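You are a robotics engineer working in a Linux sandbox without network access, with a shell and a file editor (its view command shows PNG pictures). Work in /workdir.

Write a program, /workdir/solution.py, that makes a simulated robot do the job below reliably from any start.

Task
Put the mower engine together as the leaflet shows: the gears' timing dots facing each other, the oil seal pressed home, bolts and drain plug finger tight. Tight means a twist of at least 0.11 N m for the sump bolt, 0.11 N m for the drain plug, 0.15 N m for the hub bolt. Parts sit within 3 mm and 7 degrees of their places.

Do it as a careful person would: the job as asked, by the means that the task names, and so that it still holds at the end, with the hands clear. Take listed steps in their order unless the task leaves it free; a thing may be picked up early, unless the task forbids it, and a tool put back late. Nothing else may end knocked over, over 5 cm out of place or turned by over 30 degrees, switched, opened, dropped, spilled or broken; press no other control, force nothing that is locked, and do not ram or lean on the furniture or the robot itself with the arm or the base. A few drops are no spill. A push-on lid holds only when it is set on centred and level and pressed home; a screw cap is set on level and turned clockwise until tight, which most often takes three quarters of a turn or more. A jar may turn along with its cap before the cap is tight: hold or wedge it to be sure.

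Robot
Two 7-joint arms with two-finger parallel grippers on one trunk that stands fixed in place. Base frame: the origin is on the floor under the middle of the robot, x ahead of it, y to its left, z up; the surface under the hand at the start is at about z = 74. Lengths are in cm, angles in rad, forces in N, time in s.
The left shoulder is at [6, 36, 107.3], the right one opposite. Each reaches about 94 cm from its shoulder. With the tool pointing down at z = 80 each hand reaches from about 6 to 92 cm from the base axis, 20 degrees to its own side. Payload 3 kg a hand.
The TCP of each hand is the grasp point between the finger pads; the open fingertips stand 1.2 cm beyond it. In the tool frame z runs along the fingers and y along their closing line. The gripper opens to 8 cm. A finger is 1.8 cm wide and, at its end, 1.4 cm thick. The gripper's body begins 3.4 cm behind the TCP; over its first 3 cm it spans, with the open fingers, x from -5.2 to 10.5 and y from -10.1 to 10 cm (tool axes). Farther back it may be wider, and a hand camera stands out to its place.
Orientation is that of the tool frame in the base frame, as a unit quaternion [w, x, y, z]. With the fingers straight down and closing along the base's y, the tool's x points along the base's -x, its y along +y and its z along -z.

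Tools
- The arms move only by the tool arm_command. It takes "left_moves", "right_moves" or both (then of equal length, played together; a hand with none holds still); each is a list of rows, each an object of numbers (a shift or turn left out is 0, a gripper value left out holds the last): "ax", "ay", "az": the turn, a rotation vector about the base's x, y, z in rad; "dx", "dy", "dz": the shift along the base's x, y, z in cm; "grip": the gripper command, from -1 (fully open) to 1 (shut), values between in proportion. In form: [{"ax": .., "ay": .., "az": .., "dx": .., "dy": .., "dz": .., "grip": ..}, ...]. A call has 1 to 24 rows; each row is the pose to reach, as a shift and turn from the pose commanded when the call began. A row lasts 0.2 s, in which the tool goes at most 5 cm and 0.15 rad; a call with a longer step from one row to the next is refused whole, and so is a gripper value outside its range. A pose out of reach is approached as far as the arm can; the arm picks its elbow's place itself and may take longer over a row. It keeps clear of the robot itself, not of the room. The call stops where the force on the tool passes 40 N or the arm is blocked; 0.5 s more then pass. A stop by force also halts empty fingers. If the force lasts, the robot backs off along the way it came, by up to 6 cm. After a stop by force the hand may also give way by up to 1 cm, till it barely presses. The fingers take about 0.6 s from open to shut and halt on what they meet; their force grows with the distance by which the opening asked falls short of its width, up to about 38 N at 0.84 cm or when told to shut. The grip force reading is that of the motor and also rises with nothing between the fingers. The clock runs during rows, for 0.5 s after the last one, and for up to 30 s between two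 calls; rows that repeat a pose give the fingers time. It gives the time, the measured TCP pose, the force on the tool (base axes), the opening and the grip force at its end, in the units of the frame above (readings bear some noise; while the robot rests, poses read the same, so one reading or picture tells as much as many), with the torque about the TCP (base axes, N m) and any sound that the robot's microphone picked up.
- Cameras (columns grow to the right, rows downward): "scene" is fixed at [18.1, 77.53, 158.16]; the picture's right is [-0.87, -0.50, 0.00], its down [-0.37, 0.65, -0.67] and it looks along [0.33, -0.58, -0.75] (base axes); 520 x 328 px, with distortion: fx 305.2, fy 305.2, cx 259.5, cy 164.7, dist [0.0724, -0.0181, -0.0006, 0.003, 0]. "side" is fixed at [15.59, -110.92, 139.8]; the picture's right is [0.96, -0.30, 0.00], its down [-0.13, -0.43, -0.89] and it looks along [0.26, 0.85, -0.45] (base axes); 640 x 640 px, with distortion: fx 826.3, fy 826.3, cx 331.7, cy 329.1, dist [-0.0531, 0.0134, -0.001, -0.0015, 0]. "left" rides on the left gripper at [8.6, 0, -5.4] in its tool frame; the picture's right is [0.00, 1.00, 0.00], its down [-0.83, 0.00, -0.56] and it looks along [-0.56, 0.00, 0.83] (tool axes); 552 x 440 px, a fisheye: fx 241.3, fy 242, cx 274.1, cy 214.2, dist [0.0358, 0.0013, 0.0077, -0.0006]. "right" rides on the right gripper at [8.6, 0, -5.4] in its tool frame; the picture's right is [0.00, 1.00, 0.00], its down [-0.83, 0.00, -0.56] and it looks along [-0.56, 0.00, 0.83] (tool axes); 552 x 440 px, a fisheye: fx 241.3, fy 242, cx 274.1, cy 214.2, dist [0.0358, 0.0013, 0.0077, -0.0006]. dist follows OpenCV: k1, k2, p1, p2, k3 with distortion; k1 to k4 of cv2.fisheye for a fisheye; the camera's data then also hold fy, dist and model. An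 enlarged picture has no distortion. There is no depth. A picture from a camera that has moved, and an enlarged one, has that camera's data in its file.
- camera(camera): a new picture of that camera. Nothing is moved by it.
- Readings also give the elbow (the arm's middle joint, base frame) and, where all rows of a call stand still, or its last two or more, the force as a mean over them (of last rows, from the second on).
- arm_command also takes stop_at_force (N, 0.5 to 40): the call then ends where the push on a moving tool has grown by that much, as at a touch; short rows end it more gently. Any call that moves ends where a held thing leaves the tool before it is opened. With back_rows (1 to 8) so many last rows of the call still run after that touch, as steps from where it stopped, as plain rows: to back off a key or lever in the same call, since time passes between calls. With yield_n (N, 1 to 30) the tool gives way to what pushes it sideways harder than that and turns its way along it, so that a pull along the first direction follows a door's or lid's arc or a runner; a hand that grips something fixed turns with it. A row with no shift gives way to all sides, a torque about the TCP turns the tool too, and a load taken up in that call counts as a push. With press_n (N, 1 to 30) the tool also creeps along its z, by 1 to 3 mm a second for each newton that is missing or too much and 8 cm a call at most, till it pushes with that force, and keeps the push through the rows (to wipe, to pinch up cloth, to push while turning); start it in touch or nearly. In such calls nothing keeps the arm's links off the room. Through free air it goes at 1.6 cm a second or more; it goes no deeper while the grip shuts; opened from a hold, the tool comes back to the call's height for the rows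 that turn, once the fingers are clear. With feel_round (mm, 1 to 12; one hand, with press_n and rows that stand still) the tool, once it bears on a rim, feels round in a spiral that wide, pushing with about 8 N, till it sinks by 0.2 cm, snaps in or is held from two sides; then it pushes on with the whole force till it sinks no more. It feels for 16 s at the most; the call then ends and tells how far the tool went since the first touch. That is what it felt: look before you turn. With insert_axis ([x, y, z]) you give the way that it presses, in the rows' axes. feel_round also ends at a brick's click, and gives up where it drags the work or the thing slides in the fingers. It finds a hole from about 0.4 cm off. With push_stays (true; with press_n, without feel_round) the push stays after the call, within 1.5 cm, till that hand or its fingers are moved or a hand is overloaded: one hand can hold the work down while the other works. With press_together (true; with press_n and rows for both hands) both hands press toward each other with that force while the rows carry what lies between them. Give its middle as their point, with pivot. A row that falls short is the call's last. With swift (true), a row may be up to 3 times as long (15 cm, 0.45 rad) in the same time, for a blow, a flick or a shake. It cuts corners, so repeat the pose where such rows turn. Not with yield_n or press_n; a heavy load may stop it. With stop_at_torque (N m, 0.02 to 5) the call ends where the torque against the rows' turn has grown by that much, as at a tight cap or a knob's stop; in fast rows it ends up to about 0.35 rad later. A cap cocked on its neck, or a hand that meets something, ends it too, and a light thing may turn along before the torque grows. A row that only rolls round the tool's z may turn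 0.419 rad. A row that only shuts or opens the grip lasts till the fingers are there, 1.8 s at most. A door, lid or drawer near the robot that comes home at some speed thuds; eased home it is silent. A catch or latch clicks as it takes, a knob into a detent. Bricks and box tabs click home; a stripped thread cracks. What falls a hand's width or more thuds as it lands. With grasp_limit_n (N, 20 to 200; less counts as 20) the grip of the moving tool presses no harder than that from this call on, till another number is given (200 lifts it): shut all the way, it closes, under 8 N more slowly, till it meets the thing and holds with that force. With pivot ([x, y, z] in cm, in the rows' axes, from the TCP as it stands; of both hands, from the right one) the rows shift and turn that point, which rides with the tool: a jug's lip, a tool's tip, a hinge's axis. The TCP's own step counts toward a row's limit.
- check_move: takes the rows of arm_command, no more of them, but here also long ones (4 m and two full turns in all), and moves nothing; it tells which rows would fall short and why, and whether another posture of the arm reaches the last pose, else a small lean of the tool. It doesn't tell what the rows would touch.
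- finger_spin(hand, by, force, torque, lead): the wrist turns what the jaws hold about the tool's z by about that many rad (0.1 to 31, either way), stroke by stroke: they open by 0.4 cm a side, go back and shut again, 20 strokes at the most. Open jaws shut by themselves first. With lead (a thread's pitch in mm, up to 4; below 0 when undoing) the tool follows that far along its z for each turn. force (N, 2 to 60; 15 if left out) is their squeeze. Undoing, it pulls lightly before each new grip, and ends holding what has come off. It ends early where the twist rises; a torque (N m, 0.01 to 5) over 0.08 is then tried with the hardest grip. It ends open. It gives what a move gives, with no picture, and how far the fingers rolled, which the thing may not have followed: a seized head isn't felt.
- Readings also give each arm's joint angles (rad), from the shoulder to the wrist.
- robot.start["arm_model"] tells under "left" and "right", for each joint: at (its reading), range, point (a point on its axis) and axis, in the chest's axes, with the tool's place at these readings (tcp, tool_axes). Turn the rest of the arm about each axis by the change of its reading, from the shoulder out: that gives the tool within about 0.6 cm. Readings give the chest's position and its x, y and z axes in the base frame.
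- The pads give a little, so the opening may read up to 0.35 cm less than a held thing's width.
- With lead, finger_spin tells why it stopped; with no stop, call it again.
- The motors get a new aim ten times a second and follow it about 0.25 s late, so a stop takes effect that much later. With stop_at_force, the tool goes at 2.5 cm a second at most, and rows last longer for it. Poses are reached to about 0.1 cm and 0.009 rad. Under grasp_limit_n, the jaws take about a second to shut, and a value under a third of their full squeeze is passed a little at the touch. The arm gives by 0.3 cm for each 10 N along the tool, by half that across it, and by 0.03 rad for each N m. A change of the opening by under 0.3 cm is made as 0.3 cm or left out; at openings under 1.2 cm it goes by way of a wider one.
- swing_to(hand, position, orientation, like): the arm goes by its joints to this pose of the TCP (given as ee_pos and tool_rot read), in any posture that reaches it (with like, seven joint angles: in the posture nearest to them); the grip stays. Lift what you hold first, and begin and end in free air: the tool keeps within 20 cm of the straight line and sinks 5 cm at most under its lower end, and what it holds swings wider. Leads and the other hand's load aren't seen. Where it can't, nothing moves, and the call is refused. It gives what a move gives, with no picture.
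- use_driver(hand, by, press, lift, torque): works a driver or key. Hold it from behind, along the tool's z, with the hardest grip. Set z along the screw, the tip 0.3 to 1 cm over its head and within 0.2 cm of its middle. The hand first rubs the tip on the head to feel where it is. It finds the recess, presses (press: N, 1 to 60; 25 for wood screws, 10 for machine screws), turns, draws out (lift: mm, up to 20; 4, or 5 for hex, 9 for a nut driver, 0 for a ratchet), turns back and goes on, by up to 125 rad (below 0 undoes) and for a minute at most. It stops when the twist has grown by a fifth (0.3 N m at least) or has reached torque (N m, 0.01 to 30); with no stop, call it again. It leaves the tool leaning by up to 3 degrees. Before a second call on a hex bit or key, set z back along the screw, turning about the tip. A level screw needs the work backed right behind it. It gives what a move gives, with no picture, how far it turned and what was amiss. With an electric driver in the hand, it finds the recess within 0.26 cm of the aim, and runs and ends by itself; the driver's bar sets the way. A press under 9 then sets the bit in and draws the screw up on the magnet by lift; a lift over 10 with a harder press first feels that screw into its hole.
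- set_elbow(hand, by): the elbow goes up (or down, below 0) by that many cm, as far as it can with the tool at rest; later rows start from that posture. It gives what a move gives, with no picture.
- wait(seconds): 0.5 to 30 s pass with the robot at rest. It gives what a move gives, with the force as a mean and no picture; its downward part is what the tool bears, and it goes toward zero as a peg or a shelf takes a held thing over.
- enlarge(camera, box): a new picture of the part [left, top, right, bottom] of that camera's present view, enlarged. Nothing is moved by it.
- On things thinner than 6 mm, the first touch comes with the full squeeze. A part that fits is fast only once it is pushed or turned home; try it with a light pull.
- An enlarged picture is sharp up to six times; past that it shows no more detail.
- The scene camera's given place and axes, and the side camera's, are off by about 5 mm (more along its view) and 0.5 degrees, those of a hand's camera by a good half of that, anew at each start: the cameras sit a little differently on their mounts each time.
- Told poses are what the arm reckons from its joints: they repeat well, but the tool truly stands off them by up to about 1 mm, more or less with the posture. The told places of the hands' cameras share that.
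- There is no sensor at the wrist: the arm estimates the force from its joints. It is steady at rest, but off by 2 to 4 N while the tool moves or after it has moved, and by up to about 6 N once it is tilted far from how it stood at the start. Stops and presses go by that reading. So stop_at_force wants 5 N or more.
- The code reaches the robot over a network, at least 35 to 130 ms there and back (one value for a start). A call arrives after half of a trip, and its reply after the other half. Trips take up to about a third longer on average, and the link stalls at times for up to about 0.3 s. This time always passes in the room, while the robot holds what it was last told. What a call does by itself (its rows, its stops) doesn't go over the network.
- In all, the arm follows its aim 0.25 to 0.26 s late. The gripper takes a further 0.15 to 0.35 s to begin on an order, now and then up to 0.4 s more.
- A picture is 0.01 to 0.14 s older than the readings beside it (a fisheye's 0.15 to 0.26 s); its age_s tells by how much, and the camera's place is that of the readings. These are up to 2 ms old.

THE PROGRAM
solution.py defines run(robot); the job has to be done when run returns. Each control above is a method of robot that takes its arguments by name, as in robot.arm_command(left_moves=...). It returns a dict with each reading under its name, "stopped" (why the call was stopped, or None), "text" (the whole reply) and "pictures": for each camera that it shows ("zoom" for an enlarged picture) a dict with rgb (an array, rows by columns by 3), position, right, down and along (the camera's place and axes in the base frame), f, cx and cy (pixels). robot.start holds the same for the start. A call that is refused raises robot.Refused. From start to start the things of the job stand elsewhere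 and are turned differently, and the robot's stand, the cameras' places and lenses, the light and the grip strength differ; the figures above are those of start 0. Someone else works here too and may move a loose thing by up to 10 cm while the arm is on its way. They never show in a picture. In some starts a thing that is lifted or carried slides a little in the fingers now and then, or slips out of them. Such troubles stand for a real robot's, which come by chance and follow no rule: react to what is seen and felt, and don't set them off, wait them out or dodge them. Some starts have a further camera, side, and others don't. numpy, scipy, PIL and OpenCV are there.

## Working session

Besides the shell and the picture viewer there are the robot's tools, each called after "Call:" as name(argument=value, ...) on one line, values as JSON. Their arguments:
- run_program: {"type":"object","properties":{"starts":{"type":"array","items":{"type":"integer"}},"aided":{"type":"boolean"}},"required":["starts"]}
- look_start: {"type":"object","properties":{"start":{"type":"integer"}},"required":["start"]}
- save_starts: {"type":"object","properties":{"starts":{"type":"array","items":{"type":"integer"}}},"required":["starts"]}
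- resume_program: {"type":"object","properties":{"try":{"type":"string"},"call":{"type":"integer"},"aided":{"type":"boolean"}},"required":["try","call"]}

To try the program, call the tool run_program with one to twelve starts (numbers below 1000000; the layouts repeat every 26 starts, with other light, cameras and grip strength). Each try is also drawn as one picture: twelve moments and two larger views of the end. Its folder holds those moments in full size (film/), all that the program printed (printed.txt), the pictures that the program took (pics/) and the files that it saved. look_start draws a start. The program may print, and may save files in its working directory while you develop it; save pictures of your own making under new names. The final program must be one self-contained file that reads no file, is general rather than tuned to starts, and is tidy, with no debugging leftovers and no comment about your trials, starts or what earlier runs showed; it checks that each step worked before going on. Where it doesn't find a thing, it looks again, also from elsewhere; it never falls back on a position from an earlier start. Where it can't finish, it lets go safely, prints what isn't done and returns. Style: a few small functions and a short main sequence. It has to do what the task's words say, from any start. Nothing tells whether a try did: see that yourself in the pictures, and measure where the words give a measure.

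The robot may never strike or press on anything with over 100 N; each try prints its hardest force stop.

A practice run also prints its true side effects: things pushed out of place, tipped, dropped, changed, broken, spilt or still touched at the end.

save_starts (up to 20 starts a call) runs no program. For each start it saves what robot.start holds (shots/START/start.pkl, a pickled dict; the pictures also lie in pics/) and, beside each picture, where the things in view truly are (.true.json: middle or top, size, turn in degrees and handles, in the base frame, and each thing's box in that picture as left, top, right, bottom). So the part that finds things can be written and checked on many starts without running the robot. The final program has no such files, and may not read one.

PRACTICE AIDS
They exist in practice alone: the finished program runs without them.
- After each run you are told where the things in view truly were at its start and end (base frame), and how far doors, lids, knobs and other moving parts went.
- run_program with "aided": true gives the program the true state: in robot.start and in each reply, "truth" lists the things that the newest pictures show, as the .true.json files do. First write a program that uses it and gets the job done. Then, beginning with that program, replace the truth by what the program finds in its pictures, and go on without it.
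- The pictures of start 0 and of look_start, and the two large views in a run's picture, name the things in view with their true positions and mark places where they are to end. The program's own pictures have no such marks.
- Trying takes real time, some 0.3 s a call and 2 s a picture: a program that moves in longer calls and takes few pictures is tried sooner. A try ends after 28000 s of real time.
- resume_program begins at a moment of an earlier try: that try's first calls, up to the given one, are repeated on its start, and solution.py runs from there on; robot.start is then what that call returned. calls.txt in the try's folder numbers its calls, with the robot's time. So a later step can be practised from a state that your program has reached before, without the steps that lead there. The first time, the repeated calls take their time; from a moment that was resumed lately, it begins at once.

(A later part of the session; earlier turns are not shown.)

```bash
cd /workdir; cat src/d_arms.py src/f_handling.py
```

```text
# ----------------------------------------------------------------------------------------- arms

DOWN = pose(axes=np.diag([-1., 1., -1.]))
CAMERA_PLACE = (8.6, 0, -5.4)
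FOREARM = np.array([(0, 2, 6), (0, -8, 5.7), (.18, -8.5, 4.7), (.34, -8, 4.7), (.5, -4, 5.5), (.62, 0, 6)])


class Trouble(Exception):
    """A step went wrong; the text says how."""


class Refusal(Trouble):
    """The robot did not take a call."""


class Arm:
    """The kinematics of one arm, for many postures at once."""

    def __init__(self, start, name):
        model, chest = start['arm_model'][name], pose(start['chest position'], np.array(start['chest axes']).T)
        self.zero, self.range = np.array(model['at']), np.array(model['range'])
        self.points, self.axes = carry(chest, model['point']), unit(np.array(model['axis']) @ chest[:3, :3].T)
        self.tool = chest @ pose(model['tcp'], np.array(model['tool_axes']).T)
        self.shoulder = self.points[0]
        self.other_shoulder = disc(23, 0, 200, at=self.shoulder[:2] * (1, -1))

    def forward(self, joints):
        frames = np.tile(np.eye(4), (len(joints), 1, 1))
        points, axes = np.zeros((2, len(joints), 7, 3))
        for k in range(7):
            axes[:, k] = frames[:, :3, :3] @ self.axes[k]
            points[:, k] = frames[:, :3, :3] @ self.points[k] + frames[:, :3, 3]
            frames[:, :3, 3] -= points[:, k]
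            frames[:, :3] = turn(axes[:, k] * (joints[:, k] - self.zero[k])[:, None]) @ frames[:, :3]
            frames[:, :3, 3] += points[:, k]
        return frames @ self.tool, points, axes

    def solve(self, goals, joints, rounds=30):
        """Postures for the goals from the given ones, and their strain (inf where none is found)."""
        low, high = (self.range + [.1, -.1]).T
        for step in range(rounds + 1):
            tools, points, axes = self.forward(joints)
            error = np.c_[(goals[:, :3, 3] - tools[:, :3, 3]) / 30,
                          Rotation.from_matrix(goals[:, :3, :3] @ tools[:, :3, :3].mT).as_rotvec()]
            pinch = np.maximum(0, low + .4 - joints) - np.maximum(0, joints - high + .4)
            if step == rounds:
                strain = 4 * (pinch ** 2).sum(1) + .3 * joints[:, 2] ** 2 + .1 * joints[:, 4] ** 2
                return joints, np.where((norm(error, axis=1) < .004) & (joints[:, 3] > .35), strain, np.inf)
            rates = np.concatenate([np.cross(axes, tools[:, None, :3, 3] - points) / 30, axes], 2).mT
            ease = (pinch - joints * [0, 0, .15, 0, .05, 0, 0]) * (step < rounds - 8)
            rest = error - (rates @ ease[..., None])[..., 0]
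            change = ease + (rates.mT @ np.linalg.solve(rates @ rates.mT + 1e-3 * np.eye(6), rest[..., None]))[..., 0]
            joints = np.clip(joints + change / np.maximum(1, 2.5 * abs(change).max(1, keepdims=True)), low, high)

    def postures(self, goals):
        """The easiest posture for each goal, and its strain."""
        seeds = np.tile([0, .3, 0, 1.7, 0, 1.2, 0], (3, len(goals), 1))
        seeds[..., 0] = np.arctan2(*(goals[:, 1::-1, 3] - self.shoulder[1::-1]).T) * self.axes[0, 2]
        seeds[..., 6] = np.array([-2.7, -.8, 1.1])[:, None]
        joints, strain = self.solve(np.tile(goals, (3, 1, 1)), seeds.reshape(-1, 7))
        best = strain.reshape(3, -1).argmin(0) * len(goals) + np.arange(len(goals))
        return joints[best], strain[best]

    def balls(self, joints):
        """Centres of the balls that fill the FOREARM: each lies a share of the way to the elbow, and to one side."""
        _, points, axes = self.forward(joints)
        elbow, wrist, across = points[:, 3], points[:, 4], axes[:, 5]
        return np.stack([wrist + share * (elbow - wrist) + side * across for share, side, _ in FOREARM], 1)


class Hand:
    """One arm with its gripper and camera."""

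    def __init__(self, robot, name, readings):
        self.robot, self.name, self.readings = robot, name, readings
        self.arm, self.mount = Arm(robot.start, name), np.zeros(6)
        self.lens = {key: value for key, value in robot.start['pictures'][name].items() if key != 'rgb'}
        self.size = np.array(robot.start['pictures'][name]['rgb'].shape[1::-1])
        self.offset, told = np.zeros(3), View(self.lens, self.mount).told
        self.offset = told[:3, 3] - carry(self.tool, CAMERA_PLACE)
        self.camera, self.aim = inv(self.tool) @ told, self.tool
        self.load = self.grasp = self.origin = None
        self.snaps = 0

    def call(self, control, **arguments):
        try:
            reply = getattr(self.robot, control)(**arguments)
        except self.robot.Refused as refusal:
            raise Refusal(f'{control} was refused: {refusal}') from refusal
        self.readings.update(reply)
        self.snaps += 'snap' in reply['text'].partition('heard')[2]
        if self.load and 'left the tool' in str(reply.get('stopped')):
            self.aim, self.origin = self.tool, None
            raise Trouble(f'the {self.load.kind} slipped out')
        return reply

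    def reading(self, name):
        return np.array(self.readings[f'{self.name}_{name}'])

    @property
    def tool(self):
        """The tool's pose, as the camera's told place has it."""
        axes = Rotation.from_quat(np.roll(self.reading('tool_rot'), -1)).as_matrix()
        return pose(self.reading('ee_pos') + self.offset, axes)

    @property
    def opening(self):
        return float(self.reading('opening'))

    def note_aim(self, aim, reply):
        """Keep track of the commanded pose; after a stop it is the measured one."""
        self.aim = aim if close(aim, self.tool, .3, .03) and not reply['stopped'] else self.tool
        return not reply['stopped']

    def send(self, steps, grip=None, **options):
        """Play rows of shift and turn; returns whether nothing stopped them."""
        rows = [dict(zip(('dx', 'dy', 'dz', 'ax', 'ay', 'az'), map(float, step))) for step in steps]
        if grip is not None:
            for row, opening in zip(rows, np.broadcast_to(grip, len(rows))):
                row['grip'] = float(np.clip(1 - opening / 4, -1, 1))
        reply = self.call('arm_command', **{self.name + '_moves': rows}, **options)
        aim = shifted(turned(self.aim, steps[-1][3:], self.aim[:3, 3]), steps[-1][:3])
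        return self.note_aim(self.tool if 'press_n' in options else aim, reply)

    def grip(self, opening, **options):
        self.send(np.zeros((2, 6)), opening, **options)

    def move(self, goal, guard=None, stride=3., **options):
        """Go straight to a pose; a guard stops at that force. Returns whether nothing stopped it."""
        way = np.r_[goal[:3, 3] - self.aim[:3, 3], rotation_between(self.aim, goal)]
        count = math.ceil(max(norm(way[:3]) / stride, norm(way[3:]) / (.05 if guard else .12), 1))
        if guard:
            options['stop_at_force'] = guard
        for done in range(0, count, 22):
            shares = np.minimum(np.arange(1, min(22, count - done) + 3), min(22, count - done)) / count
            if not self.send(shares[:, None] * way, **options):
                return False
        return True

    def creep(self, goal, guard=10., stride=1.):
        """A guarded move that goes on as long as it gains ground. Returns the distance still to go."""
        left = math.inf
        for _ in range(6):
            free = self.move(goal, guard, stride)
            before, left = left, norm(goal[:3, 3] - self.tool[:3, 3])
            if free or left < .05 or left > before - .08:
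                break
        return left

    def press(self, force, rows=12, way=(0, 0, 0)):
        """Push straight down, on the spot or along a way, giving way to the sides; the push stays on afterwards."""
        steps = np.outer(np.arange(1, rows + 1) / rows, np.r_[way, 0, 0, 0])
        self.send(steps, press_n=force, yield_n=10 if steps.any() else 2, insert_axis=[0, 0, -1])

    def stroke(self, start, opening, angle, **options):
        """Let go, roll back to the start pose, grip and roll clockwise; returns the angle that it got round."""
        back = rotation_between(self.aim, start) @ self.aim[:3, 2]
        roll, rest = np.r_[0, 0, 0, self.aim[:3, 2]], np.r_[(start - self.aim)[:3, 3], rotation_between(self.aim, start)]
        rows = [0 * roll, *np.outer(np.linspace(0, back, math.ceil(abs(back) / .41) + 1)[1:], roll), rest, rest]
        if not self.send(rows, [opening] * (len(rows) - 1) + [0], grasp_limit_n=200):
            raise Trouble('the hand met something as it turned')
        rows = np.outer(np.linspace(0, angle, math.ceil(angle / .41) + 1)[1:], np.r_[0, 0, 0, self.aim[:3, 2]])
        self.send(rows, **options)
        return rotation_between(start, self.aim) @ start[:3, 2]

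    def twist(self, opening, back):
        """Roll back open, grip, roll a little clockwise, hold and let go; returns the torque that the thing withstood."""
        angles = np.r_[0, -back, -back, -back, .07 - back, [.14 - back] * 3]
        self.send(np.outer(angles, np.r_[0, 0, 0, self.aim[:3, 2]]), [opening] * 3 + [0] * 5)
        held = self.reading('ft_torque')
        self.grip(opening)
        return (self.reading('ft_torque') - held) @ self.aim[:3, 2]

    def swing(self, goal, joints):
        """Go to a pose by the joints; returns whether nothing stopped it, or None where the arm finds no way."""
        turn_to = np.roll(Rotation.from_matrix(goal[:3, :3]).as_quat(), 1)
        with contextlib.suppress(Refusal):
            return self.note_aim(goal, self.call('swing_to', hand=self.name, position=(goal[:3, 3] - self.offset).tolist(),
                                                 orientation=turn_to.tolist(), like=joints.tolist()))

    def glide(self, goal, joints):
        """A guarded move that ends in a swing if the arm can't go straight; returns whether it got there."""
        return self.move(goal, 16) and (close(goal, self.tool, .6, .06) or self.swing(goal, joints))

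    def view_from(self, tool):
        """What the camera would see from a pose of the tool; it has no picture."""
        camera = tool @ self.camera
        axes = dict(zip(('right', 'down', 'along', 'position'), camera[:3].T))
        return View({**self.lens, **axes}, self.mount, [(Model(HAND_BODY + fingers(self.opening)), tool)])

    def framed(self, pixels):
        """Which pixels lie in the part of the picture that the hand leaves free."""
        return (pixels > 10).all(-1) & (pixels < (self.size[0] - 10, self.lens['cy'] + 70)).all(-1)

    def look(self, points=None):
        """An enlarged picture that takes in the points, or else the whole picture."""
        aim = self.view_from(self.tool)
        if points is None:
            picture = self.call('camera', camera=self.name)['pictures'][self.name]
        else:
            pixels = np.clip(aim.pixels(points), 20, (self.size[0] - 20, self.lens['cy'] + 135))
            half = np.clip(np.ptp(pixels, axis=0).max() / 2, 46, 170)
            middle = np.clip((pixels.min(0) + pixels.max(0)) / 2, half, self.size - half)
            frame = np.r_[middle - half, middle + half].astype(int).tolist()
            picture = self.call('enlarge', camera=self.name, box=frame)['pictures']['zoom']
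        drift = picture['position'] - carry(self.tool, CAMERA_PLACE)
        self.offset, self.aim = self.offset + drift, shifted(self.aim, drift / 2)
        return View(picture, self.mount, self.view_from(self.tool).screens)


# ------------------------------------------------------------------------------------- handling

Dot = collections.namedtuple('Dot', 'place weights contrast')
DOTS = {'crank gear': Dot((0, 1.75, 1.2), (0, 1, -1), .15), 'camshaft': Dot((0, -3.05, 5.8), (-1, 0, 0), .12)}


def rise(scene, hand):
    gap = scene.level + CRUISE - hand.tool[2, 3]
    if gap > 1:
        lifts = np.minimum([.4, 1, 2, 3.5, 6, *range(9, int(gap) + 8, 4)], gap)
        hand.send(np.outer(lifts[:np.argmax(lifts) + 1], [0, 0, 1, 0, 0, 0]))


def cruise(scene, hand, goal, joints):
    """Swing to a pose high above the bench; in stages, if the arm can't do it at once."""
    arrived = hand.swing(goal, joints)
    if arrived is None:
        postures = np.linspace(hand.reading('joint angles'), joints, 5)[1:]
        tools = hand.arm.forward(postures)[0]
        tools[:, 2, 3], tools[-1] = np.maximum(tools[:, 2, 3], scene.level + CRUISE), goal
        arrived = all(map(hand.swing, tools, hand.arm.solve(tools, postures)[0]))
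    if not arrived:
        raise Trouble('the arm did not get there')


def park(scene, hand):
    goal = pose((30, math.copysign(62, hand.arm.shoulder[1]), scene.level + CRUISE + 4)) @ DOWN
    if norm(goal[:3, 3] - hand.tool[:3, 3]) > 3:
        rise(scene, hand)
        cruise(scene, hand, goal, hand.arm.postures(goal[None])[0][0])


def fly(scene, hand, tool, joints):
    """Bring a hand to cruising height above a pose; the other hand makes room first."""
    rise(scene, hand)
    for other in scene.hands:
        if other is not hand:
            park(scene, other)
    cruise(scene, hand, scene.perch(hand, tool), joints)


def headroom(scene, hand, tool, room):
    """How far above a pose the hand has to be to have that much room all round."""
    skin = hand_skin(round(hand.opening, 1))
    return lift_needed(scene.blocks(), spread(tool[None], skin), skin[:, 3] + room)[0]


def lower(scene, hand, goal, opening=None):
    """Down to a pose: briskly through free air, guarded near things and with a load."""
    brisk = max(scene.level + 11 - goal[2, 3], headroom(scene, hand, goal, 2))
    if not hand.load and hand.tool[2, 3] > goal[2, 3] + brisk + 1:
        hand.move(raised(goal, brisk), stride=4, grip=opening)
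    elif opening:
        hand.grip(opening)
    if norm(goal[:3, 3] - hand.tool[:3, 3]) > .15 and hand.creep(goal) > .3:
        raise Trouble('the hand met something on its way down')


def leanings(model, frame, floor):
    """The frame of a lying thing with one end or the other propped up."""
    middle, skin = carry(frame, model.height / 2 * Z), model.skin(.5)
    frames = np.array([turned(frame, pitch * laid(frame)[:3, 1], middle) for pitch in np.linspace(-.6, .6, 13)])
    return raised(frames, floor - spread(frames, skin)[..., 2].min(1))


def fit_tumbled(thing, views, frame, floor, reach, screens):
    """Refine the frame of a thing that isn't upright; at rest on the floor, if that fits about as well."""
    model, spin, along = thing.model, .08 * (not thing.round), flat(0, 0, floor, heading(frame[:3, 2]))
    centre, tilt = model.height / 2 * Z, min(model.rests, key=lambda tilt: abs(tilt - tilt_of(frame)))
    rest = along @ model.tipped(tilt) @ inv(laid(frame)) @ frame
    rest = shifted(rest, (carry(frame, centre) - carry(rest, centre)) * [1, 1, 0])
    axes, level = laid(frame)[:3, [2, 1, 0]], np.c_[np.eye(3), rest[:3, 2], Y, Z]
    frame, share = refine(model, views, frame, (.2, .2, .15, spin, .05, .05), reach, screens, axes, centre)
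    rest, other = refine(model, views, rest, (.2, .2, .02, spin, 0, .05), reach + .1, screens, level, centre)
    return rest if other > share - .06 else frame, max(share, other)


def locate(scene, thing, views, span=1., sweep=None, propped=True):
    """Fit a resting thing to the pictures, within span of its known place; returns the share of edges that fit."""
    model, screens, floor = thing.model, scene.screens(thing), scene.floor(thing.foot)
    tilted = math.sin(tilt_of(thing.frame)) > .1
    sweep = sweep or min(.3, span / model.radius / 4 * (1 + 2 * tilted))
    angles = np.linspace(-sweep, sweep, max(7, int(sweep / .05))) if tilted or not thing.round else [0]
    frames = [turned(thing.frame, angle * Z, thing.middle) for angle in angles]
    steps, reach = np.linspace(-span, span, 21), max(.12, span / 6)
    starts = [likeliest(model, views, frames, grid(steps, steps, [0]), span / 10, screens, .03 / span)]
    if thing.lying and propped:
        frames = [turned(frame, angle * Z, thing.middle) for frame in leanings(model, starts[0], floor) for angle in (-.08, 0, .08)]
        starts.append(likeliest(model, views, frames, grid(*[np.linspace(-1, 1, 17)] * 2, [0]), .12, screens, .02))
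    fits = []
    for handicap, frame in zip((0, .04), starts):
        if thing.kind in THREADED:
            frame = likeliest(model, views, thing.rolls(frame), grid(*[steps[9:12]] * 2, [0]), span / 10, screens)
        frame, share = (refine(model, views, frame, (.2, .2, .05, 0, 0, .08 * (not thing.round)), reach, screens)
                        if thing.upright else fit_tumbled(thing, views, frame, floor, reach, screens))
        fits.append((share - handicap, laid(frame) if thing.lying else frame))
    share, frame = max(fits, key=lambda fit: fit[0])
    thing.frame = frame if share > .35 else thing.frame
    return share


def shows(scene, thing, view):
    """The share of a thing's edges that a picture has where they are expected; None if the thing is hidden."""
    points, normals = view.model_edges(thing.model, thing.frame, scene.screens(thing))
    if len(points) > 20:
        return view.match(view.pixels(points), normals, max(2., .1 * view.scale(thing.place)))[1].mean()
    return None


def read_dot(scene, thing, views):
    """Turn a gear's frame by whole teeth to where its timing dot shows; returns whether it shows."""
    dot = DOTS[thing.kind]
    frames = thing.frame @ spins(next(prism.count for prism in thing.model.prisms if isinstance(prism, Gear)))
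    points, contrast, weight = spread(frames, dot.place + grid(*[(-.07, .07)] * 2, [0])), 0, 1e-9
    for view in views:
        seen = view.sees(points.mean(1) + .1 * Z, scene.screens()) * view.scale(thing.place)
        tone = np.log(view.sample(view.pixels(points)).mean(1)) @ dot.weights
        contrast, weight = contrast + seen * (tone - np.maximum(np.roll(tone, 2), np.roll(tone, -2))), weight + seen
    contrast = contrast / weight + np.zeros(len(frames))
    second, best = np.argsort(contrast)[-2:]
    clear = contrast[best] > max(dot.contrast, 1.6 * contrast[second])
    thing.frame = frames[best * clear]
    return clear


def route(scene, hand, goal, joints, berth):
    """Tool poses and postures on the way to a goal, which keep a berth from the engine's middle while they can."""
    postures = np.linspace(hand.reading('joint angles'), hand.arm.solve(goal[None], joints[None])[0][0], 200)
    middle = carry(scene.bench, ENGINE_MIDDLE)[:2]
    places = hand.arm.forward(postures)[0][:, :2, 3] - middle
    places = np.r_[places[:1], unit(places) * np.maximum(norm(places, axis=1, keepdims=True), berth), places[-1:]] + middle
    line = np.c_[places, np.r_[postures[:1], postures, postures[-1:]]]
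    lengths = np.r_[0, np.cumsum(abs(np.diff(line, axis=0) / (8, 8, *[.5] * 7)).max(1) + 1e-6)]
    shares = np.linspace(0, 1, 1 + math.ceil(lengths[-1]))
    line = np.array([np.interp(shares * lengths[-1], lengths, column) for column in line.T]).T
    tools = hand.arm.forward(line[:, 2:])[0]
    tools[:, :3, 3] = np.c_[line[:, :2], np.interp(shares, (0, 1), (hand.aim[2, 3], goal[2, 3]))]
    tools[0], tools[-1] = hand.aim, goal
    return tools, hand.arm.solve(tools, line[:, 2:])[0]


def skim(scene, hand, tools, postures, margin):
    """The same way, as low as the things under it allow; gives the postures' strain too."""
    passed = np.array([part_way(*ends, share) for ends in itertools.pairwise(tools) for share in np.linspace(0, 1, 7)])
    balls = hand.arm.balls(np.linspace(postures[:-1], postures[1:], 7, axis=1).reshape(-1, 7))
    points = np.r_[hand_skin(round(hand.opening, 1))[:, :3], carry(inv(hand.grasp), hand.load.model.skin(.8))]
    blocks, sunk = [box(-200, 200, -200, 200, 0, scene.level + 1.5), *scene.blocks()], passed[:, 2, 3] - scene.level
    lifts = np.maximum(lift_needed(blocks, spread(raised(passed, -sunk), points), np.full(len(points), margin)),
                       lift_needed(blocks, balls - sunk[:, None, None] * Z, FOREARM[:, 2] + 1))
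    heights = scene.level + lifts.reshape(-1, 7).max(1)
    tools = raised(tools, np.maximum(np.r_[heights, tools[-1, 2, 3]], np.r_[tools[0, 2, 3], heights]) - tools[:, 2, 3])
    return tools, *hand.arm.solve(tools, postures)


def waypoints(scene, hand, frame, joints, tries):
    """A way for the held thing to above a frame: low and round the engine at first, higher and straighter on later tries."""
    central, margin = norm((frame - scene.bench)[:2, 3]) < 1, 1.8 + hand.load.model.radius / 6 + 2.2 * tries
    for berth in (15, 11, 0)[2 if central else tries:]:
        tools, postures, strain = skim(scene, hand, *route(scene, hand, frame @ hand.grasp, joints, berth), margin)
        strain += crowding([hand.arm.other_shoulder], hand.arm.balls(postures), FOREARM[:, 2])
        if strain.max() < 2 + 2 * strain[[0, -1]].max() < np.inf and abs(np.diff(postures, axis=0)).max() < .8:
            break
    return tools, postures


def ferry(scene, hand, frame, joints):
    """Carry the held thing to above a frame; where it doesn't get on, go back a little and try another way."""
    for tries in range(3):
        hand.creep(waypoints(scene, hand, frame, joints, tries)[0][0], 30)
        if hand.load.model.radius > 5 or tries:
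            regard(scene, hand)
        for tool, posture in zip(*waypoints(scene, hand, frame, joints, tries)):
            before = hand.aim
            if not close(tool, before, .2, .02) and not hand.glide(tool, posture):
                hand.creep(before, 20)
                break
        else:
            return
    raise Trouble(f'the {hand.load.kind} met something on its way')


def regard(scene, hand):
    """Look at the held thing, and note how it sits in the fingers."""
    thing, grasp = hand.load, hand.grasp
    thing.frame, model = hand.tool @ inv(grasp), thing.model
    view, screens, centre = hand.look(thing.corners(.8)), scene.screens(), grasp[:3, 3]
    views = [view.reddened() if thing.kind == 'gasket' else view]
    side, up = hand.tool[:3, 1], thing.frame[:3, 2]
    axes, spin = np.c_[unit(np.cross(side, up)), side, up], .06 * (not thing.round)

    def fitted(frame, tilt, handicap):
        slack = (.15, .06, .1, .4 * tilt, tilt, spin)
        frame, share = refine(model, views, frame, slack, .15 + model.radius * tilt, screens, axes, centre)
        return share - handicap, frame

    shifts = grid(np.linspace(-.3, .3, 7), np.linspace(-.15, .15, 5), (-.1, 0, .1)) @ axes.T
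    near = likeliest(model, views, thing.rolls(thing.frame), shifts, .1, screens, .2)
    fits = [fitted(near, 0, 0), fitted(near, .06, .06)]
    if max(fit[0] for fit in fits) < .7 or model.height > 3 * model.radius:
        turns = grid([0], np.linspace(-.6, .6, 17), np.linspace(-.18, .18, 9) if model.radius > 5 else [0]) @ axes.T
        frames = [turned(frame, vector, hand.tool[:3, 3]) for vector in turns for frame in thing.rolls(thing.frame)]
        shifts = grid(np.linspace(-.6, .6, 9), [0], np.linspace(-1.2, .3, 11)) @ axes.T
        fits.append(fitted(likeliest(model, views, frames, shifts, .15 + model.radius / 50, screens), .06, .07))
    share, frame = max(fits, key=lambda fit: fit[0])
    thing.frame = frame
    if share < .35:
        raise Trouble(f'the {thing.kind} is not seen in the hand')
    hand.grasp = inv(thing.frame) @ hand.tool


def sight_case(scene, hand, near):
    """How far from its known place this hand sees the engine round a point, and the pictures."""
    views = [hand.look(), hand.look(near + 4 * grid((-1, 1), (-1, 1), (0,)))]
    target = next((thing for thing in scene.things if thing.kind == 'cover' and thing.seated), scene.case)
    screens = scene.screens(target) + ([(hand.load.model, hand.load.frame)] if hand.load else [])
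    shifts = grid(*[np.linspace(-.4, .4, 11)] * 2, (-.12, 0, .12))
    frame = likeliest(target.model, views, [target.frame], shifts, .08, screens, .1)
    frame, share = refine(target.model, views, frame, (.1, .1, .06, 0, 0, 0), .12, screens)
    return (frame[:3, 3] - target.place) * (share > .3), views
```

```bash
cd /workdir; cat src/h_recognise.py
```

```text
# ---------------------------------------------------------------------------------- recognition

GREY = (.01, .03)
HUES = {'strainer': (.165, .35), 'washer': (.16, .33), 'sump bolt': (.11, .44), 'spool': (.28, .42),
        'seal': (.265, .12), 'hub': (.61, 0), 'governor gear': (-.245, -.24), 'camshaft': (.064, .167),
        'gasket': (.4, .05)}
HOLDERS = {'washer': [(-13.5, -21.3, 1.4)], 'gasket': [(9.7, -29, 1.2)], 'drain plug': [(-5.97, -37.3, 3.53)],
           'camshaft': [(9, 31.2, .4)]}
ROLLERS = (*THREADED, 'dowel', 'strainer', 'spool')
REVERSIBLE = ('strainer', 'washer', 'dowel', 'seal', 'pulley')
CASE_PIECES = Model([prism for prism in CASE.prisms if prism is not PLATE]), Model([PLATE])
LEAFLET = Model([box(k, 26.4 - k, -21, 21, 0, min(26.6, 2 * k + 2), seen='') for k in range(13)])


def chart(scene, step):
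    """A grid of spots over the bench top."""
    xs, ys = np.arange(-24, 52, step), np.arange(-54, 74, step)
    return carry(scene.bench, grid(xs, ys, [0])).reshape(len(xs), len(ys), 3)


def gather(views, images, points):
    """The pictures' values at the points, one layer for each view; nan where a view doesn't tell."""
    values = np.full((len(views), *points.shape[:-1]), np.nan, 'f4')
    for layer, view, image in zip(values, views, images):
        pixels = view.pixels(points)
        inside = view.covers(pixels)
        u, v = (pixels[inside] + .5).astype(int).T
        layer[inside] = image[v, u]
    return values


def average(values, axis=0, least=1):
    return np.nansum(values, axis) / np.maximum(np.isfinite(values).sum(axis), least)


def widened(mask, cells):
    size = 2 * math.ceil(cells) + 1
    return cv2.dilate(mask.astype('u1'), cv2.getStructuringElement(cv2.MORPH_ELLIPSE, (size, size))) > 0


def flesh(model, frame):
    """Some points of a resting model that show its own colour from above."""
    if tilt_of(frame) > .6 and model.radius < 1.2:
        return carry(frame, grid((-.15, .15), (-.15, .15), np.linspace(.3, model.height - .3, 8)))
    points = np.concatenate([rim - out * min(prism.wall or prism.radius, .7) / 2 + prism.high * Z
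                             for prism in model.prisms for rim, out in [next(Prism.outlines(prism, .5))]])
    points = points[~model.hides(points + .2 * Z, 500 * Z)] - .05 * Z
    return carry(frame, points[::1 + len(points) // 50])


def resting_poses(kind):
    """The ways that a part may rest, with its middle above the origin."""
    model = MODELS[kind]
    ways = [(np.eye(4), 60 if model.radius > 5 else 1)] * (kind not in THREADED)
    ways += [(model.tipped(model.rests[1]), 30)] if kind in ROLLERS else []
    for frame, count in ways:
        yield spins(count) @ shifted(frame, -carry(frame, model.height / 2 * Z) * [1, 1, 0])


def halo(thing, views, tints):
    """How much the surroundings of a thing have its colour."""
    screens = [(thing.model, thing.frame)]
    return average(np.concatenate([tint[view.outlined(screens, .8) & ~view.outlined(screens, .35)]
                                   for view, tint in zip(views, tints)]))


def tint_of(kind, view, screens, margin=0):
    """How well the pixels have a part's colour; nan on and round the hand and the known things of like colour."""
    tint = view.likeness(HUES.get(kind, GREY))
    tint = np.maximum(tint, view.likeness(GREY)) if kind == 'camshaft' else tint
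    covered, unknown = view.outlined(view.screens, .3), np.zeros(tint.shape, bool)
    pieces = [(piece, frame) for model, frame in screens for piece in (CASE_PIECES if model is CASE else [model])]
    for model, frame in sorted(pieces, key=lambda piece: -piece[1][2, 3] - piece[0].height):
        shown = view.outlined([(model, frame)], .1) & ~covered
        if model is LEAFLET or tint[shown].sum() > .25 * shown.sum():
            unknown |= view.outlined([(model, frame)], margin) if margin else shown
        covered |= shown
    return np.where(unknown | view.outlined(view.screens, .3), np.nan, tint)


def colour_misfit(view, tint, point, reach, chance):
    """A function that tells how far sets of points are from just covering the tinted pixels near a point."""
    scale, tinted = view.scale(point), cv2.blur(np.nan_to_num(tint).astype('f4'), (3, 3)) > .45
    away = cv2.distanceTransform((~tinted).astype('u1'), cv2.DIST_L2, 3) / scale
    away = np.log1p(np.minimum(away, np.where(np.isnan(tint), .25, 6)) / .1)
    blob = np.argwhere(tinted)[:, ::-1]
    blob = blob[norm(blob - view.pixels(point), axis=1) < reach * scale]
    blob = chance.choice(blob, 40).astype('f4') if len(blob) else np.zeros((1, 2), 'f4')

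    def misfit(points):
        pixels = view.pixels(points).astype('f4')
        left_out = np.sqrt(abs(((pixels ** 2).sum(-1)[..., None] - 2 * pixels @ blob.T).min(1) + (blob ** 2).sum(1)))
        return (np.nan_to_num(gather([view], [away], points)[0], nan=1.25).mean(1)
                + np.log1p(np.maximum(np.minimum(left_out / scale / reach, 1) - .04, 0) / .04).mean(1))

    return misfit


def fill_colour(thing, views, tints, chance, count=240):
    """Clearly different frames in which a thing covers just the tinted pixels, and the measure of misfit."""
    model, big = thing.model, thing.model.radius > 5
    centre, skin = model.height / 2 * Z, model.skin(model.radius / 12)
    skin = chance.choice(skin[model.distance(skin) > -.02], 100)
    reach = norm(skin - centre, axis=1).max() + 1.5
    misfits = [colour_misfit(view, tint, thing.middle, reach, chance) for view, tint in zip(views, tints)]

    def misfit(frames):
        return np.mean([each(spread(frames, skin)) for each in misfits], 0)

    frames, costs = np.tile(pose(thing.middle), (count, 1, 1)), np.full(count, np.inf)
    frames[:, :3, :3] = turn(chance.normal(0, .25 if big else 9, (count, 3)) * (1, 1, 0)) @ spins(count)[:, :3, :3]
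    for step in np.geomspace(.5, .02, 80):
        tried, (shifts, turns) = frames.copy(), chance.normal(0, step, (2, count, 3)) * (chance.random((2, count, 1)) < .6)
        tried[:, :3, 3] += (1.5 + model.radius / 2) * shifts
        tried[:, :3, :3] = turn(turns) @ tried[:, :3, :3]
        new = misfit(tried @ pose(-centre)) + 9 * big * (tried[:, 2, 2] < .5)
        frames[new < costs], costs = tried[new < costs], np.minimum(new, costs)
    chosen = []
    for frame in frames[costs.argsort()[:150]] @ pose(-centre):
        if len(chosen) < 4 and all(abs(frame[:3, 2] @ other[:3, 2]) < .93 or big and frame[:3, 0] @ other[:3, 0] < .95
                                   for other in chosen):
            chosen.append(frame)
    return chosen, misfit


def guesses(scene, thing, views, frames):
    """The frames, also end for end, and the best fit of each way that the thing can rest near the first one."""
    model, centre = thing.model, thing.model.height / 2 * Z
    if model.radius > 5:
        return frames
    first, rested, shifts = Thing(thing.kind, frames[0]), [], grid(*[np.linspace(-1.2, 1.2, 17)] * 2, [0])
    for tilt in model.rests:
        rest = shifted(model.tipped(tilt), -carry(model.tipped(tilt), centre) * (1, 1, 0))
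        turns = flat(*first.middle[:2], scene.floor(first.foot)) @ spins(36 if 0 < tilt < math.pi else 1) @ rest
        rested.append(likeliest(model, views, turns, shifts, .15, scene.screens(thing), .02))
    return [*rested, *frames, *(frame @ pose(2 * centre, turn(math.pi * X)) for frame in frames)]


def clearance(scene, thing):
    """How far points on a thing are from all other things; below 0 where they would lie inside."""
    points = carry(thing.frame, thing.model.skin(.5))
    return np.min([model.distance(carry(inv(frame), points)) for model, frame in scene.screens(thing)], 0)


def buried(scene, thing):
    """Whether a thing would lie within another one, or just where one of its kind is known to be."""
    twins = [other for other in scene.things if other.kind == thing.kind and other is not thing]
    return (np.mean(clearance(scene, thing) < -.25) > .1
            or any(norm((other.middle - thing.middle) * (1, 1, .3)) < .7 for other in twins))


def plausibility(scene, thing):
    """A bonus for a pose of rest on a floor, and a cost for one that sinks in or that nothing props up."""
    height = thing.foot[2] - scene.floor(thing.foot)
    if abs(height) < .1 and abs(np.array(thing.model.rests) - tilt_of(thing.frame)).min() < .01:
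        return .06
    return -.15 * (clearance(scene, thing).min() > .4) - (height < -.5 and thing.model.radius < 5)


def identify(scene, thing, views):
    """Fit a thing to close pictures in whatever pose suits them best; returns how convincing that is."""
    model, screens, centre = thing.model, scene.screens(thing), thing.model.height / 2 * Z
    tints, fits = [tint_of(thing.kind, view, screens) for view in views], []
    frames, misfit = fill_colour(thing, views, tints, scene.chance)
    sharp = [view.reddened() for view in views] if thing.kind == 'gasket' else views
    teeth = max(getattr(prism, 'count', 6 * (len(prism.circles) == 6)) for prism in model.prisms)
    for frame in [thing.frame, *guesses(scene, thing, sharp, frames)]:
        for span, reach in ((.6, .3), (.1, .15)):
            phases = frame @ spins(4 * teeth)[:4] if teeth else [frame]
            frame = likeliest(model, sharp, phases, grid(*[np.linspace(-span, span, 5)] * 3), max(.1, span / 2), screens)
            thing.frame = frame = refine(model, sharp, frame, (.2, .2, .2, .1, .1, .1), reach, screens, centre=centre)[0]
        thing.frame, share = fit_tumbled(thing, sharp, frame, scene.floor(thing.foot), .12, screens)
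        fits.append((share - .2 * misfit(thing.frame[None])[0] + plausibility(scene, thing), share, thing.frame))
    _, share, thing.frame = max(fits, key=lambda fit: fit[0])
    if thing.kind in REVERSIBLE and thing.frame[2, 2] < 0:
        thing.frame = thing.frame @ pose(2 * centre, turn(math.pi * X))
    thing.frame = laid(thing.frame) if thing.round or thing.lying else thing.frame
    tints = [view.likeness(HUES.get(thing.kind, GREY)) for view in views]
    tint = average(gather(views, tints, flesh(model, thing.frame)), None)
    spill = halo(thing, views, [tint_of(thing.kind, view, screens, .3) for view in views])
    return share * (.1 + tint) ** .25 * (1 - spill) ** 2


def examine(scene, thing):
    """Look closely from two sides how a thing rests; returns whether it is there at all."""
    points = thing.middle + (max(thing.model.radius, thing.model.height / 2) + 3) * np.r_[np.eye(3), -np.eye(3)]
    views = [peek(scene, thing).look(points)]
    views.append(peek(scene, thing, views[0].eye).look(points))
    there = identify(scene, thing, views) > .47 and not buried(scene, thing)
    if there and thing.kind in DOTS:
        read_dot(scene, thing, views)
    return there


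class Survey:
    """Pictures of the bench, and what in them is not yet explained."""

    def __init__(self, scene, views):
        self.scene, self.views = scene, views
        self.hidden = [view.outlined(view.screens, .5) for view in views]
        self.spots = chart(scene, .5)
        self.bare = (gather(views, self.masked([view.green for view in views]), self.spots) > 0).any(0)
        self.top = Prism(self.spots[~widened(~self.bare, 2)] * (1, 1, 0), 0, 0)
        self.explain([(CASE_PIECES[0] if model is CASE else model, frame) for model, frame in scene.screens()])

    def masked(self, images):
        return [np.where(hidden, np.nan, image) for hidden, image in zip(self.hidden, images)]

    def explain(self, screens, margin=.2):
        self.hidden = [hidden | view.outlined(screens, margin) for view, hidden in zip(self.views, self.hidden)]

    def add(self, thing):
        self.scene.things.append(thing)
        self.explain([(thing.model, thing.frame)], .2 if thing.kind in MODELS else 1)

    def near(self, point):
        return [view for view in self.views if view.covers(view.pixels(point), 10)]

    def find_leaflet(self):
        """The leaflet stands where a straight edge of its width bounds the bare top."""
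        bare = cv2.GaussianBlur(self.bare.astype('f4'), (0, 0), 1)
        outside = np.r_[grid((-1.5, -.5), np.linspace(-21, 21, 15)), grid((.5, 2, 4), (-23, -21.7, 21.7, 23))]
        inside = np.r_[grid((.5, 1.5), np.linspace(-19, 19, 15)), grid((.5, 2, 4), (-20.3, -19, 19, 20.3))]
        places, options = grid(np.arange(12, 44, .5), np.arange(-24, 24, .5)), []
        for yaw in np.radians(np.arange(-30, 31, 1.5)):
            cells = ((places[:, None] + np.r_[outside, inside] @ turn(yaw * Z)[:2, :2].T + (24.25, 54.25)) * 2).astype(int)
            values = bare[tuple(np.moveaxis(np.clip(cells, 0, np.array(bare.shape) - 1), -1, 0))]
            scores = values[:, :len(outside)].mean(1) - values[:, len(outside):].mean(1)
            options.append((scores.max(), flat(*places[scores.argmax()], 0, yaw)))
        score, frame = max(options, key=lambda option: option[0])
        if score > .35:
            self.add(Thing('leaflet', self.scene.bench @ frame, LEAFLET))

    def sightings(self, kind, images):
        """Poses in which the pictures' colours and edges suggest a part."""
        model = MODELS[kind]
        step = np.clip(model.radius / 8, .3, .7)
        spots = chart(self.scene, step)
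        spots[..., 2] = self.scene.floor(spots)
        for frames in resting_poses(kind):
            probe = min(flesh(model, frames[0]), key=lambda point: norm(point[:2]))
            tinted = average(gather(self.views, images, spots + probe[2] * Z)) > .4
            shifts = spots[widened(tinted, norm(probe[:2]) / step)]
            shifts = shifts[self.top.beside(shifts) < 1]
            scores = np.array([average(gather(self.views, images, flesh(model, frame) + shifts[:, None]), (0, 2), 16)
                               for frame in frames])
            some = scores.max(0, initial=0) > .3
            shifts, scores = shifts[some], scores[:, some]
            edges = np.full((len(self.views), *scores.shape), np.nan)
            for layer, view in zip(edges, self.views):
                seen = view.covers(view.pixels(shifts + probe), 10)
                if seen.any():
                    centre = shifts[seen].mean(0)
                    layer[:, seen] = search(model, [view], pose(centre) @ frames, shifts[seen] - centre, step)
            scores += average(edges)
            for _ in range(3 if model.radius > 3 else 10):
                if scores.max(initial=0) > .6:
                    k, j = np.unravel_index(scores.argmax(), scores.shape)
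                    yield shifted(frames[k], shifts[j])
                    scores[:, norm(shifts - shifts[j], axis=1) < max(1.2, model.height / 3)] = 0

    def confirm(self, thing, tint):
        """Take a close look at a doubtful sighting."""
        scene = self.scene
        views = [peek(scene, thing).look(thing.corners(2.5))]
        locate(scene, thing, views, 1., .2 if thing.upright else math.pi)
        share, tints = locate(scene, thing, views, .3), [views[0].likeness(HUES.get(thing.kind, GREY))]
        tint = max(tint, average(gather(views, tints, flesh(thing.model, thing.frame)), None))
        spill = halo(thing, views, [tint_of(thing.kind, views[0], scene.screens(), .3)])
        return share * tint ** .25 * (1 - spill) > .52 and not buried(scene, thing)

    def leads(self, kind):
        """Points where a lost part may be: patches of its colour, of about its size and near its trail."""
        scene, model, spots = self.scene, MODELS[kind], self.spots
        tints, size = [tint_of(kind, view, scene.screens(), .5) for view in self.views], max(model.radius, model.height / 2)
        heights = scene.floor(spots + 15 * Z) - scene.level + np.linspace(.2, min(1.5 * size, 5), 5)[:, None, None]
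        points = spots + heights[..., None] * Z
        tinted = (average(gather(self.views, tints, points), least=2) > .45) & (self.top.beside(spots) < 0)
        patches = cv2.connectedComponents(widened(tinted.any(0), size / 2).astype('u1'))[1]
        area, found = 5 * min(size, 4) * model.radius, [(1, np.r_[scene.trail[:2], scene.floor(scene.trail) + size / 2])]
        for patch in range(1, patches.max() + 1):
            cells = tinted & (patches == patch)
            found.append((abs(math.log(cells.any(0).sum() / area)) / 2, points[cells].mean(0)))
        return [point for _, point in sorted(found, key=lambda lead: lead[0] + norm((lead[1] - scene.trail)[:2]) / 20 + scene.whim() / 3)]

    def hunt(self, kind):
        """Follow the leads to a lost part, till it is found."""
        for point in self.leads(kind)[:5]:
            thing = Thing(kind, pose(point - MODELS[kind].height / 2 * Z))
            if len(self.scene.loose(kind)) < len(self.scene.seats(kind)) and examine(self.scene, thing):
                self.add(thing)

    def find(self, kind, former):
        """Add the missing parts of a kind to the scene; they may be in a holder or where they were before."""
        scene, options = self.scene, []
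        tints = [view.likeness(HUES.get(kind, GREY)) for view in self.views]
        fresh = self.masked(tints)
        known = former + [scene.bench @ flat(*at) for at in HOLDERS.get(kind, [])]
        known += scene.seats(kind) if kind == scene.task else []
        for k, frame in enumerate([*known, *self.sightings(kind, fresh)]):
            thing, new = Thing(kind, frame), k >= len(known)
            if views := self.near(thing.middle):
                share = locate(scene, thing, views, .6, .55 if kind == 'drain plug' else .2, False)
                tint = average(gather(self.views, fresh if new else tints, flesh(thing.model, thing.frame)), None, 16)
                score = share * tint ** .5 * (1 - (new and halo(thing, self.views, fresh)))
                stereo = sum((shows(scene, thing, view) or 0) > .7 for view in views) > 1
                sure = score * (1 - halo(thing, self.views, tints)) > .6 and stereo if new else score > .5
                options.append((score, thing, new, sure, tint))
        doubted = []
        for score, thing, new, sure, tint in sorted(options, key=lambda option: -option[0]):
            others = [other.middle for other in scene.loose(kind) + doubted if other.upright == thing.upright]
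            wanted = len(scene.loose(kind)) < len(scene.seats(kind)) and len(doubted) < 5 and score > .2
            if wanted and not (new and buried(scene, thing)) and all(norm(thing.middle - at) > 1.1 for at in others):
                if examine(scene, thing) if new and kind == scene.task else sure or self.confirm(thing, tint):
                    self.add(thing)
                else:
                    doubted.append(thing)

    def find_rest(self):
        """Whatever else stands on the bench becomes an obstacle, as high as the pictures allow."""
        scene, odd = self.scene, self.masked([~view.green for view in self.views])
        solid = np.array([average(gather(self.views, odd, self.spots + z * Z)) > .9 for z in np.arange(.3, 6, .5)])
        heights = .5 + .5 * np.cumprod(solid, 0).sum(0)
        taken = solid[0] & ~self.bare & (self.top.beside(self.spots) < 0) & (scene.floor(self.spots) == scene.level)
        taken = widened(~widened(~taken, 1), 1)
        tiles = cv2.connectedComponents(taken.astype('u1'))[1] + 1000 * (self.spots[..., :2] // 5 @ (1, 100))
        for tile in np.unique(tiles[taken]):
            cells = taken & (tiles == tile)
            outline = np.pad(hull(self.spots[cells] * (1, 1, 0), 4), ((0, 0), (0, 1)), constant_values=.4)
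            scene.things.append(Thing('obstacle', pose(scene.level * Z), Model([Prism(outline, 0, heights[cells].max(), seen='')])))
        scene.bare = self.spots[::4, ::4][(self.bare & (self.top.beside(self.spots) < -6))[::4, ::4]]


def take_stock(scene, views=()):
    """Look over the whole bench, and note anew where all loose things are."""
    views, former = [*views, *overview(scene)], scene.loose()
    scene.things = [thing for thing in scene.things if thing.seated or thing.kind in FIXTURES]
    survey = Survey(scene, views)
    survey.find_leaflet()
    for kind in sorted(FITS, key=lambda kind: (kind == scene.task, kind in ('hub bolt', 'dowel'), -MODELS[kind].radius)):
        if scene.seats(kind):
            survey.find(kind, [thing.frame for thing in former if thing.kind == kind])
    if scene.task and len(scene.loose(scene.task)) < len(scene.seats(scene.task)):
        survey.hunt(scene.task)
    for gear in scene.loose(*DOTS):
        read_dot(scene, gear, survey.near(gear.middle))
    survey.find_rest()
    scene.just_seen = True


def check_bench(scene, view):
    """Raise Trouble if the picture shows bare bench top where a loose part should be."""
    for thing in scene.loose():
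        points = flesh(thing.model, thing.frame)
        if view.sees(points, scene.screens(thing)).mean() > .8 and average(gather([view], [view.green], points), None) > .85:
            raise Trouble(f'the {thing.kind} has been moved')
```

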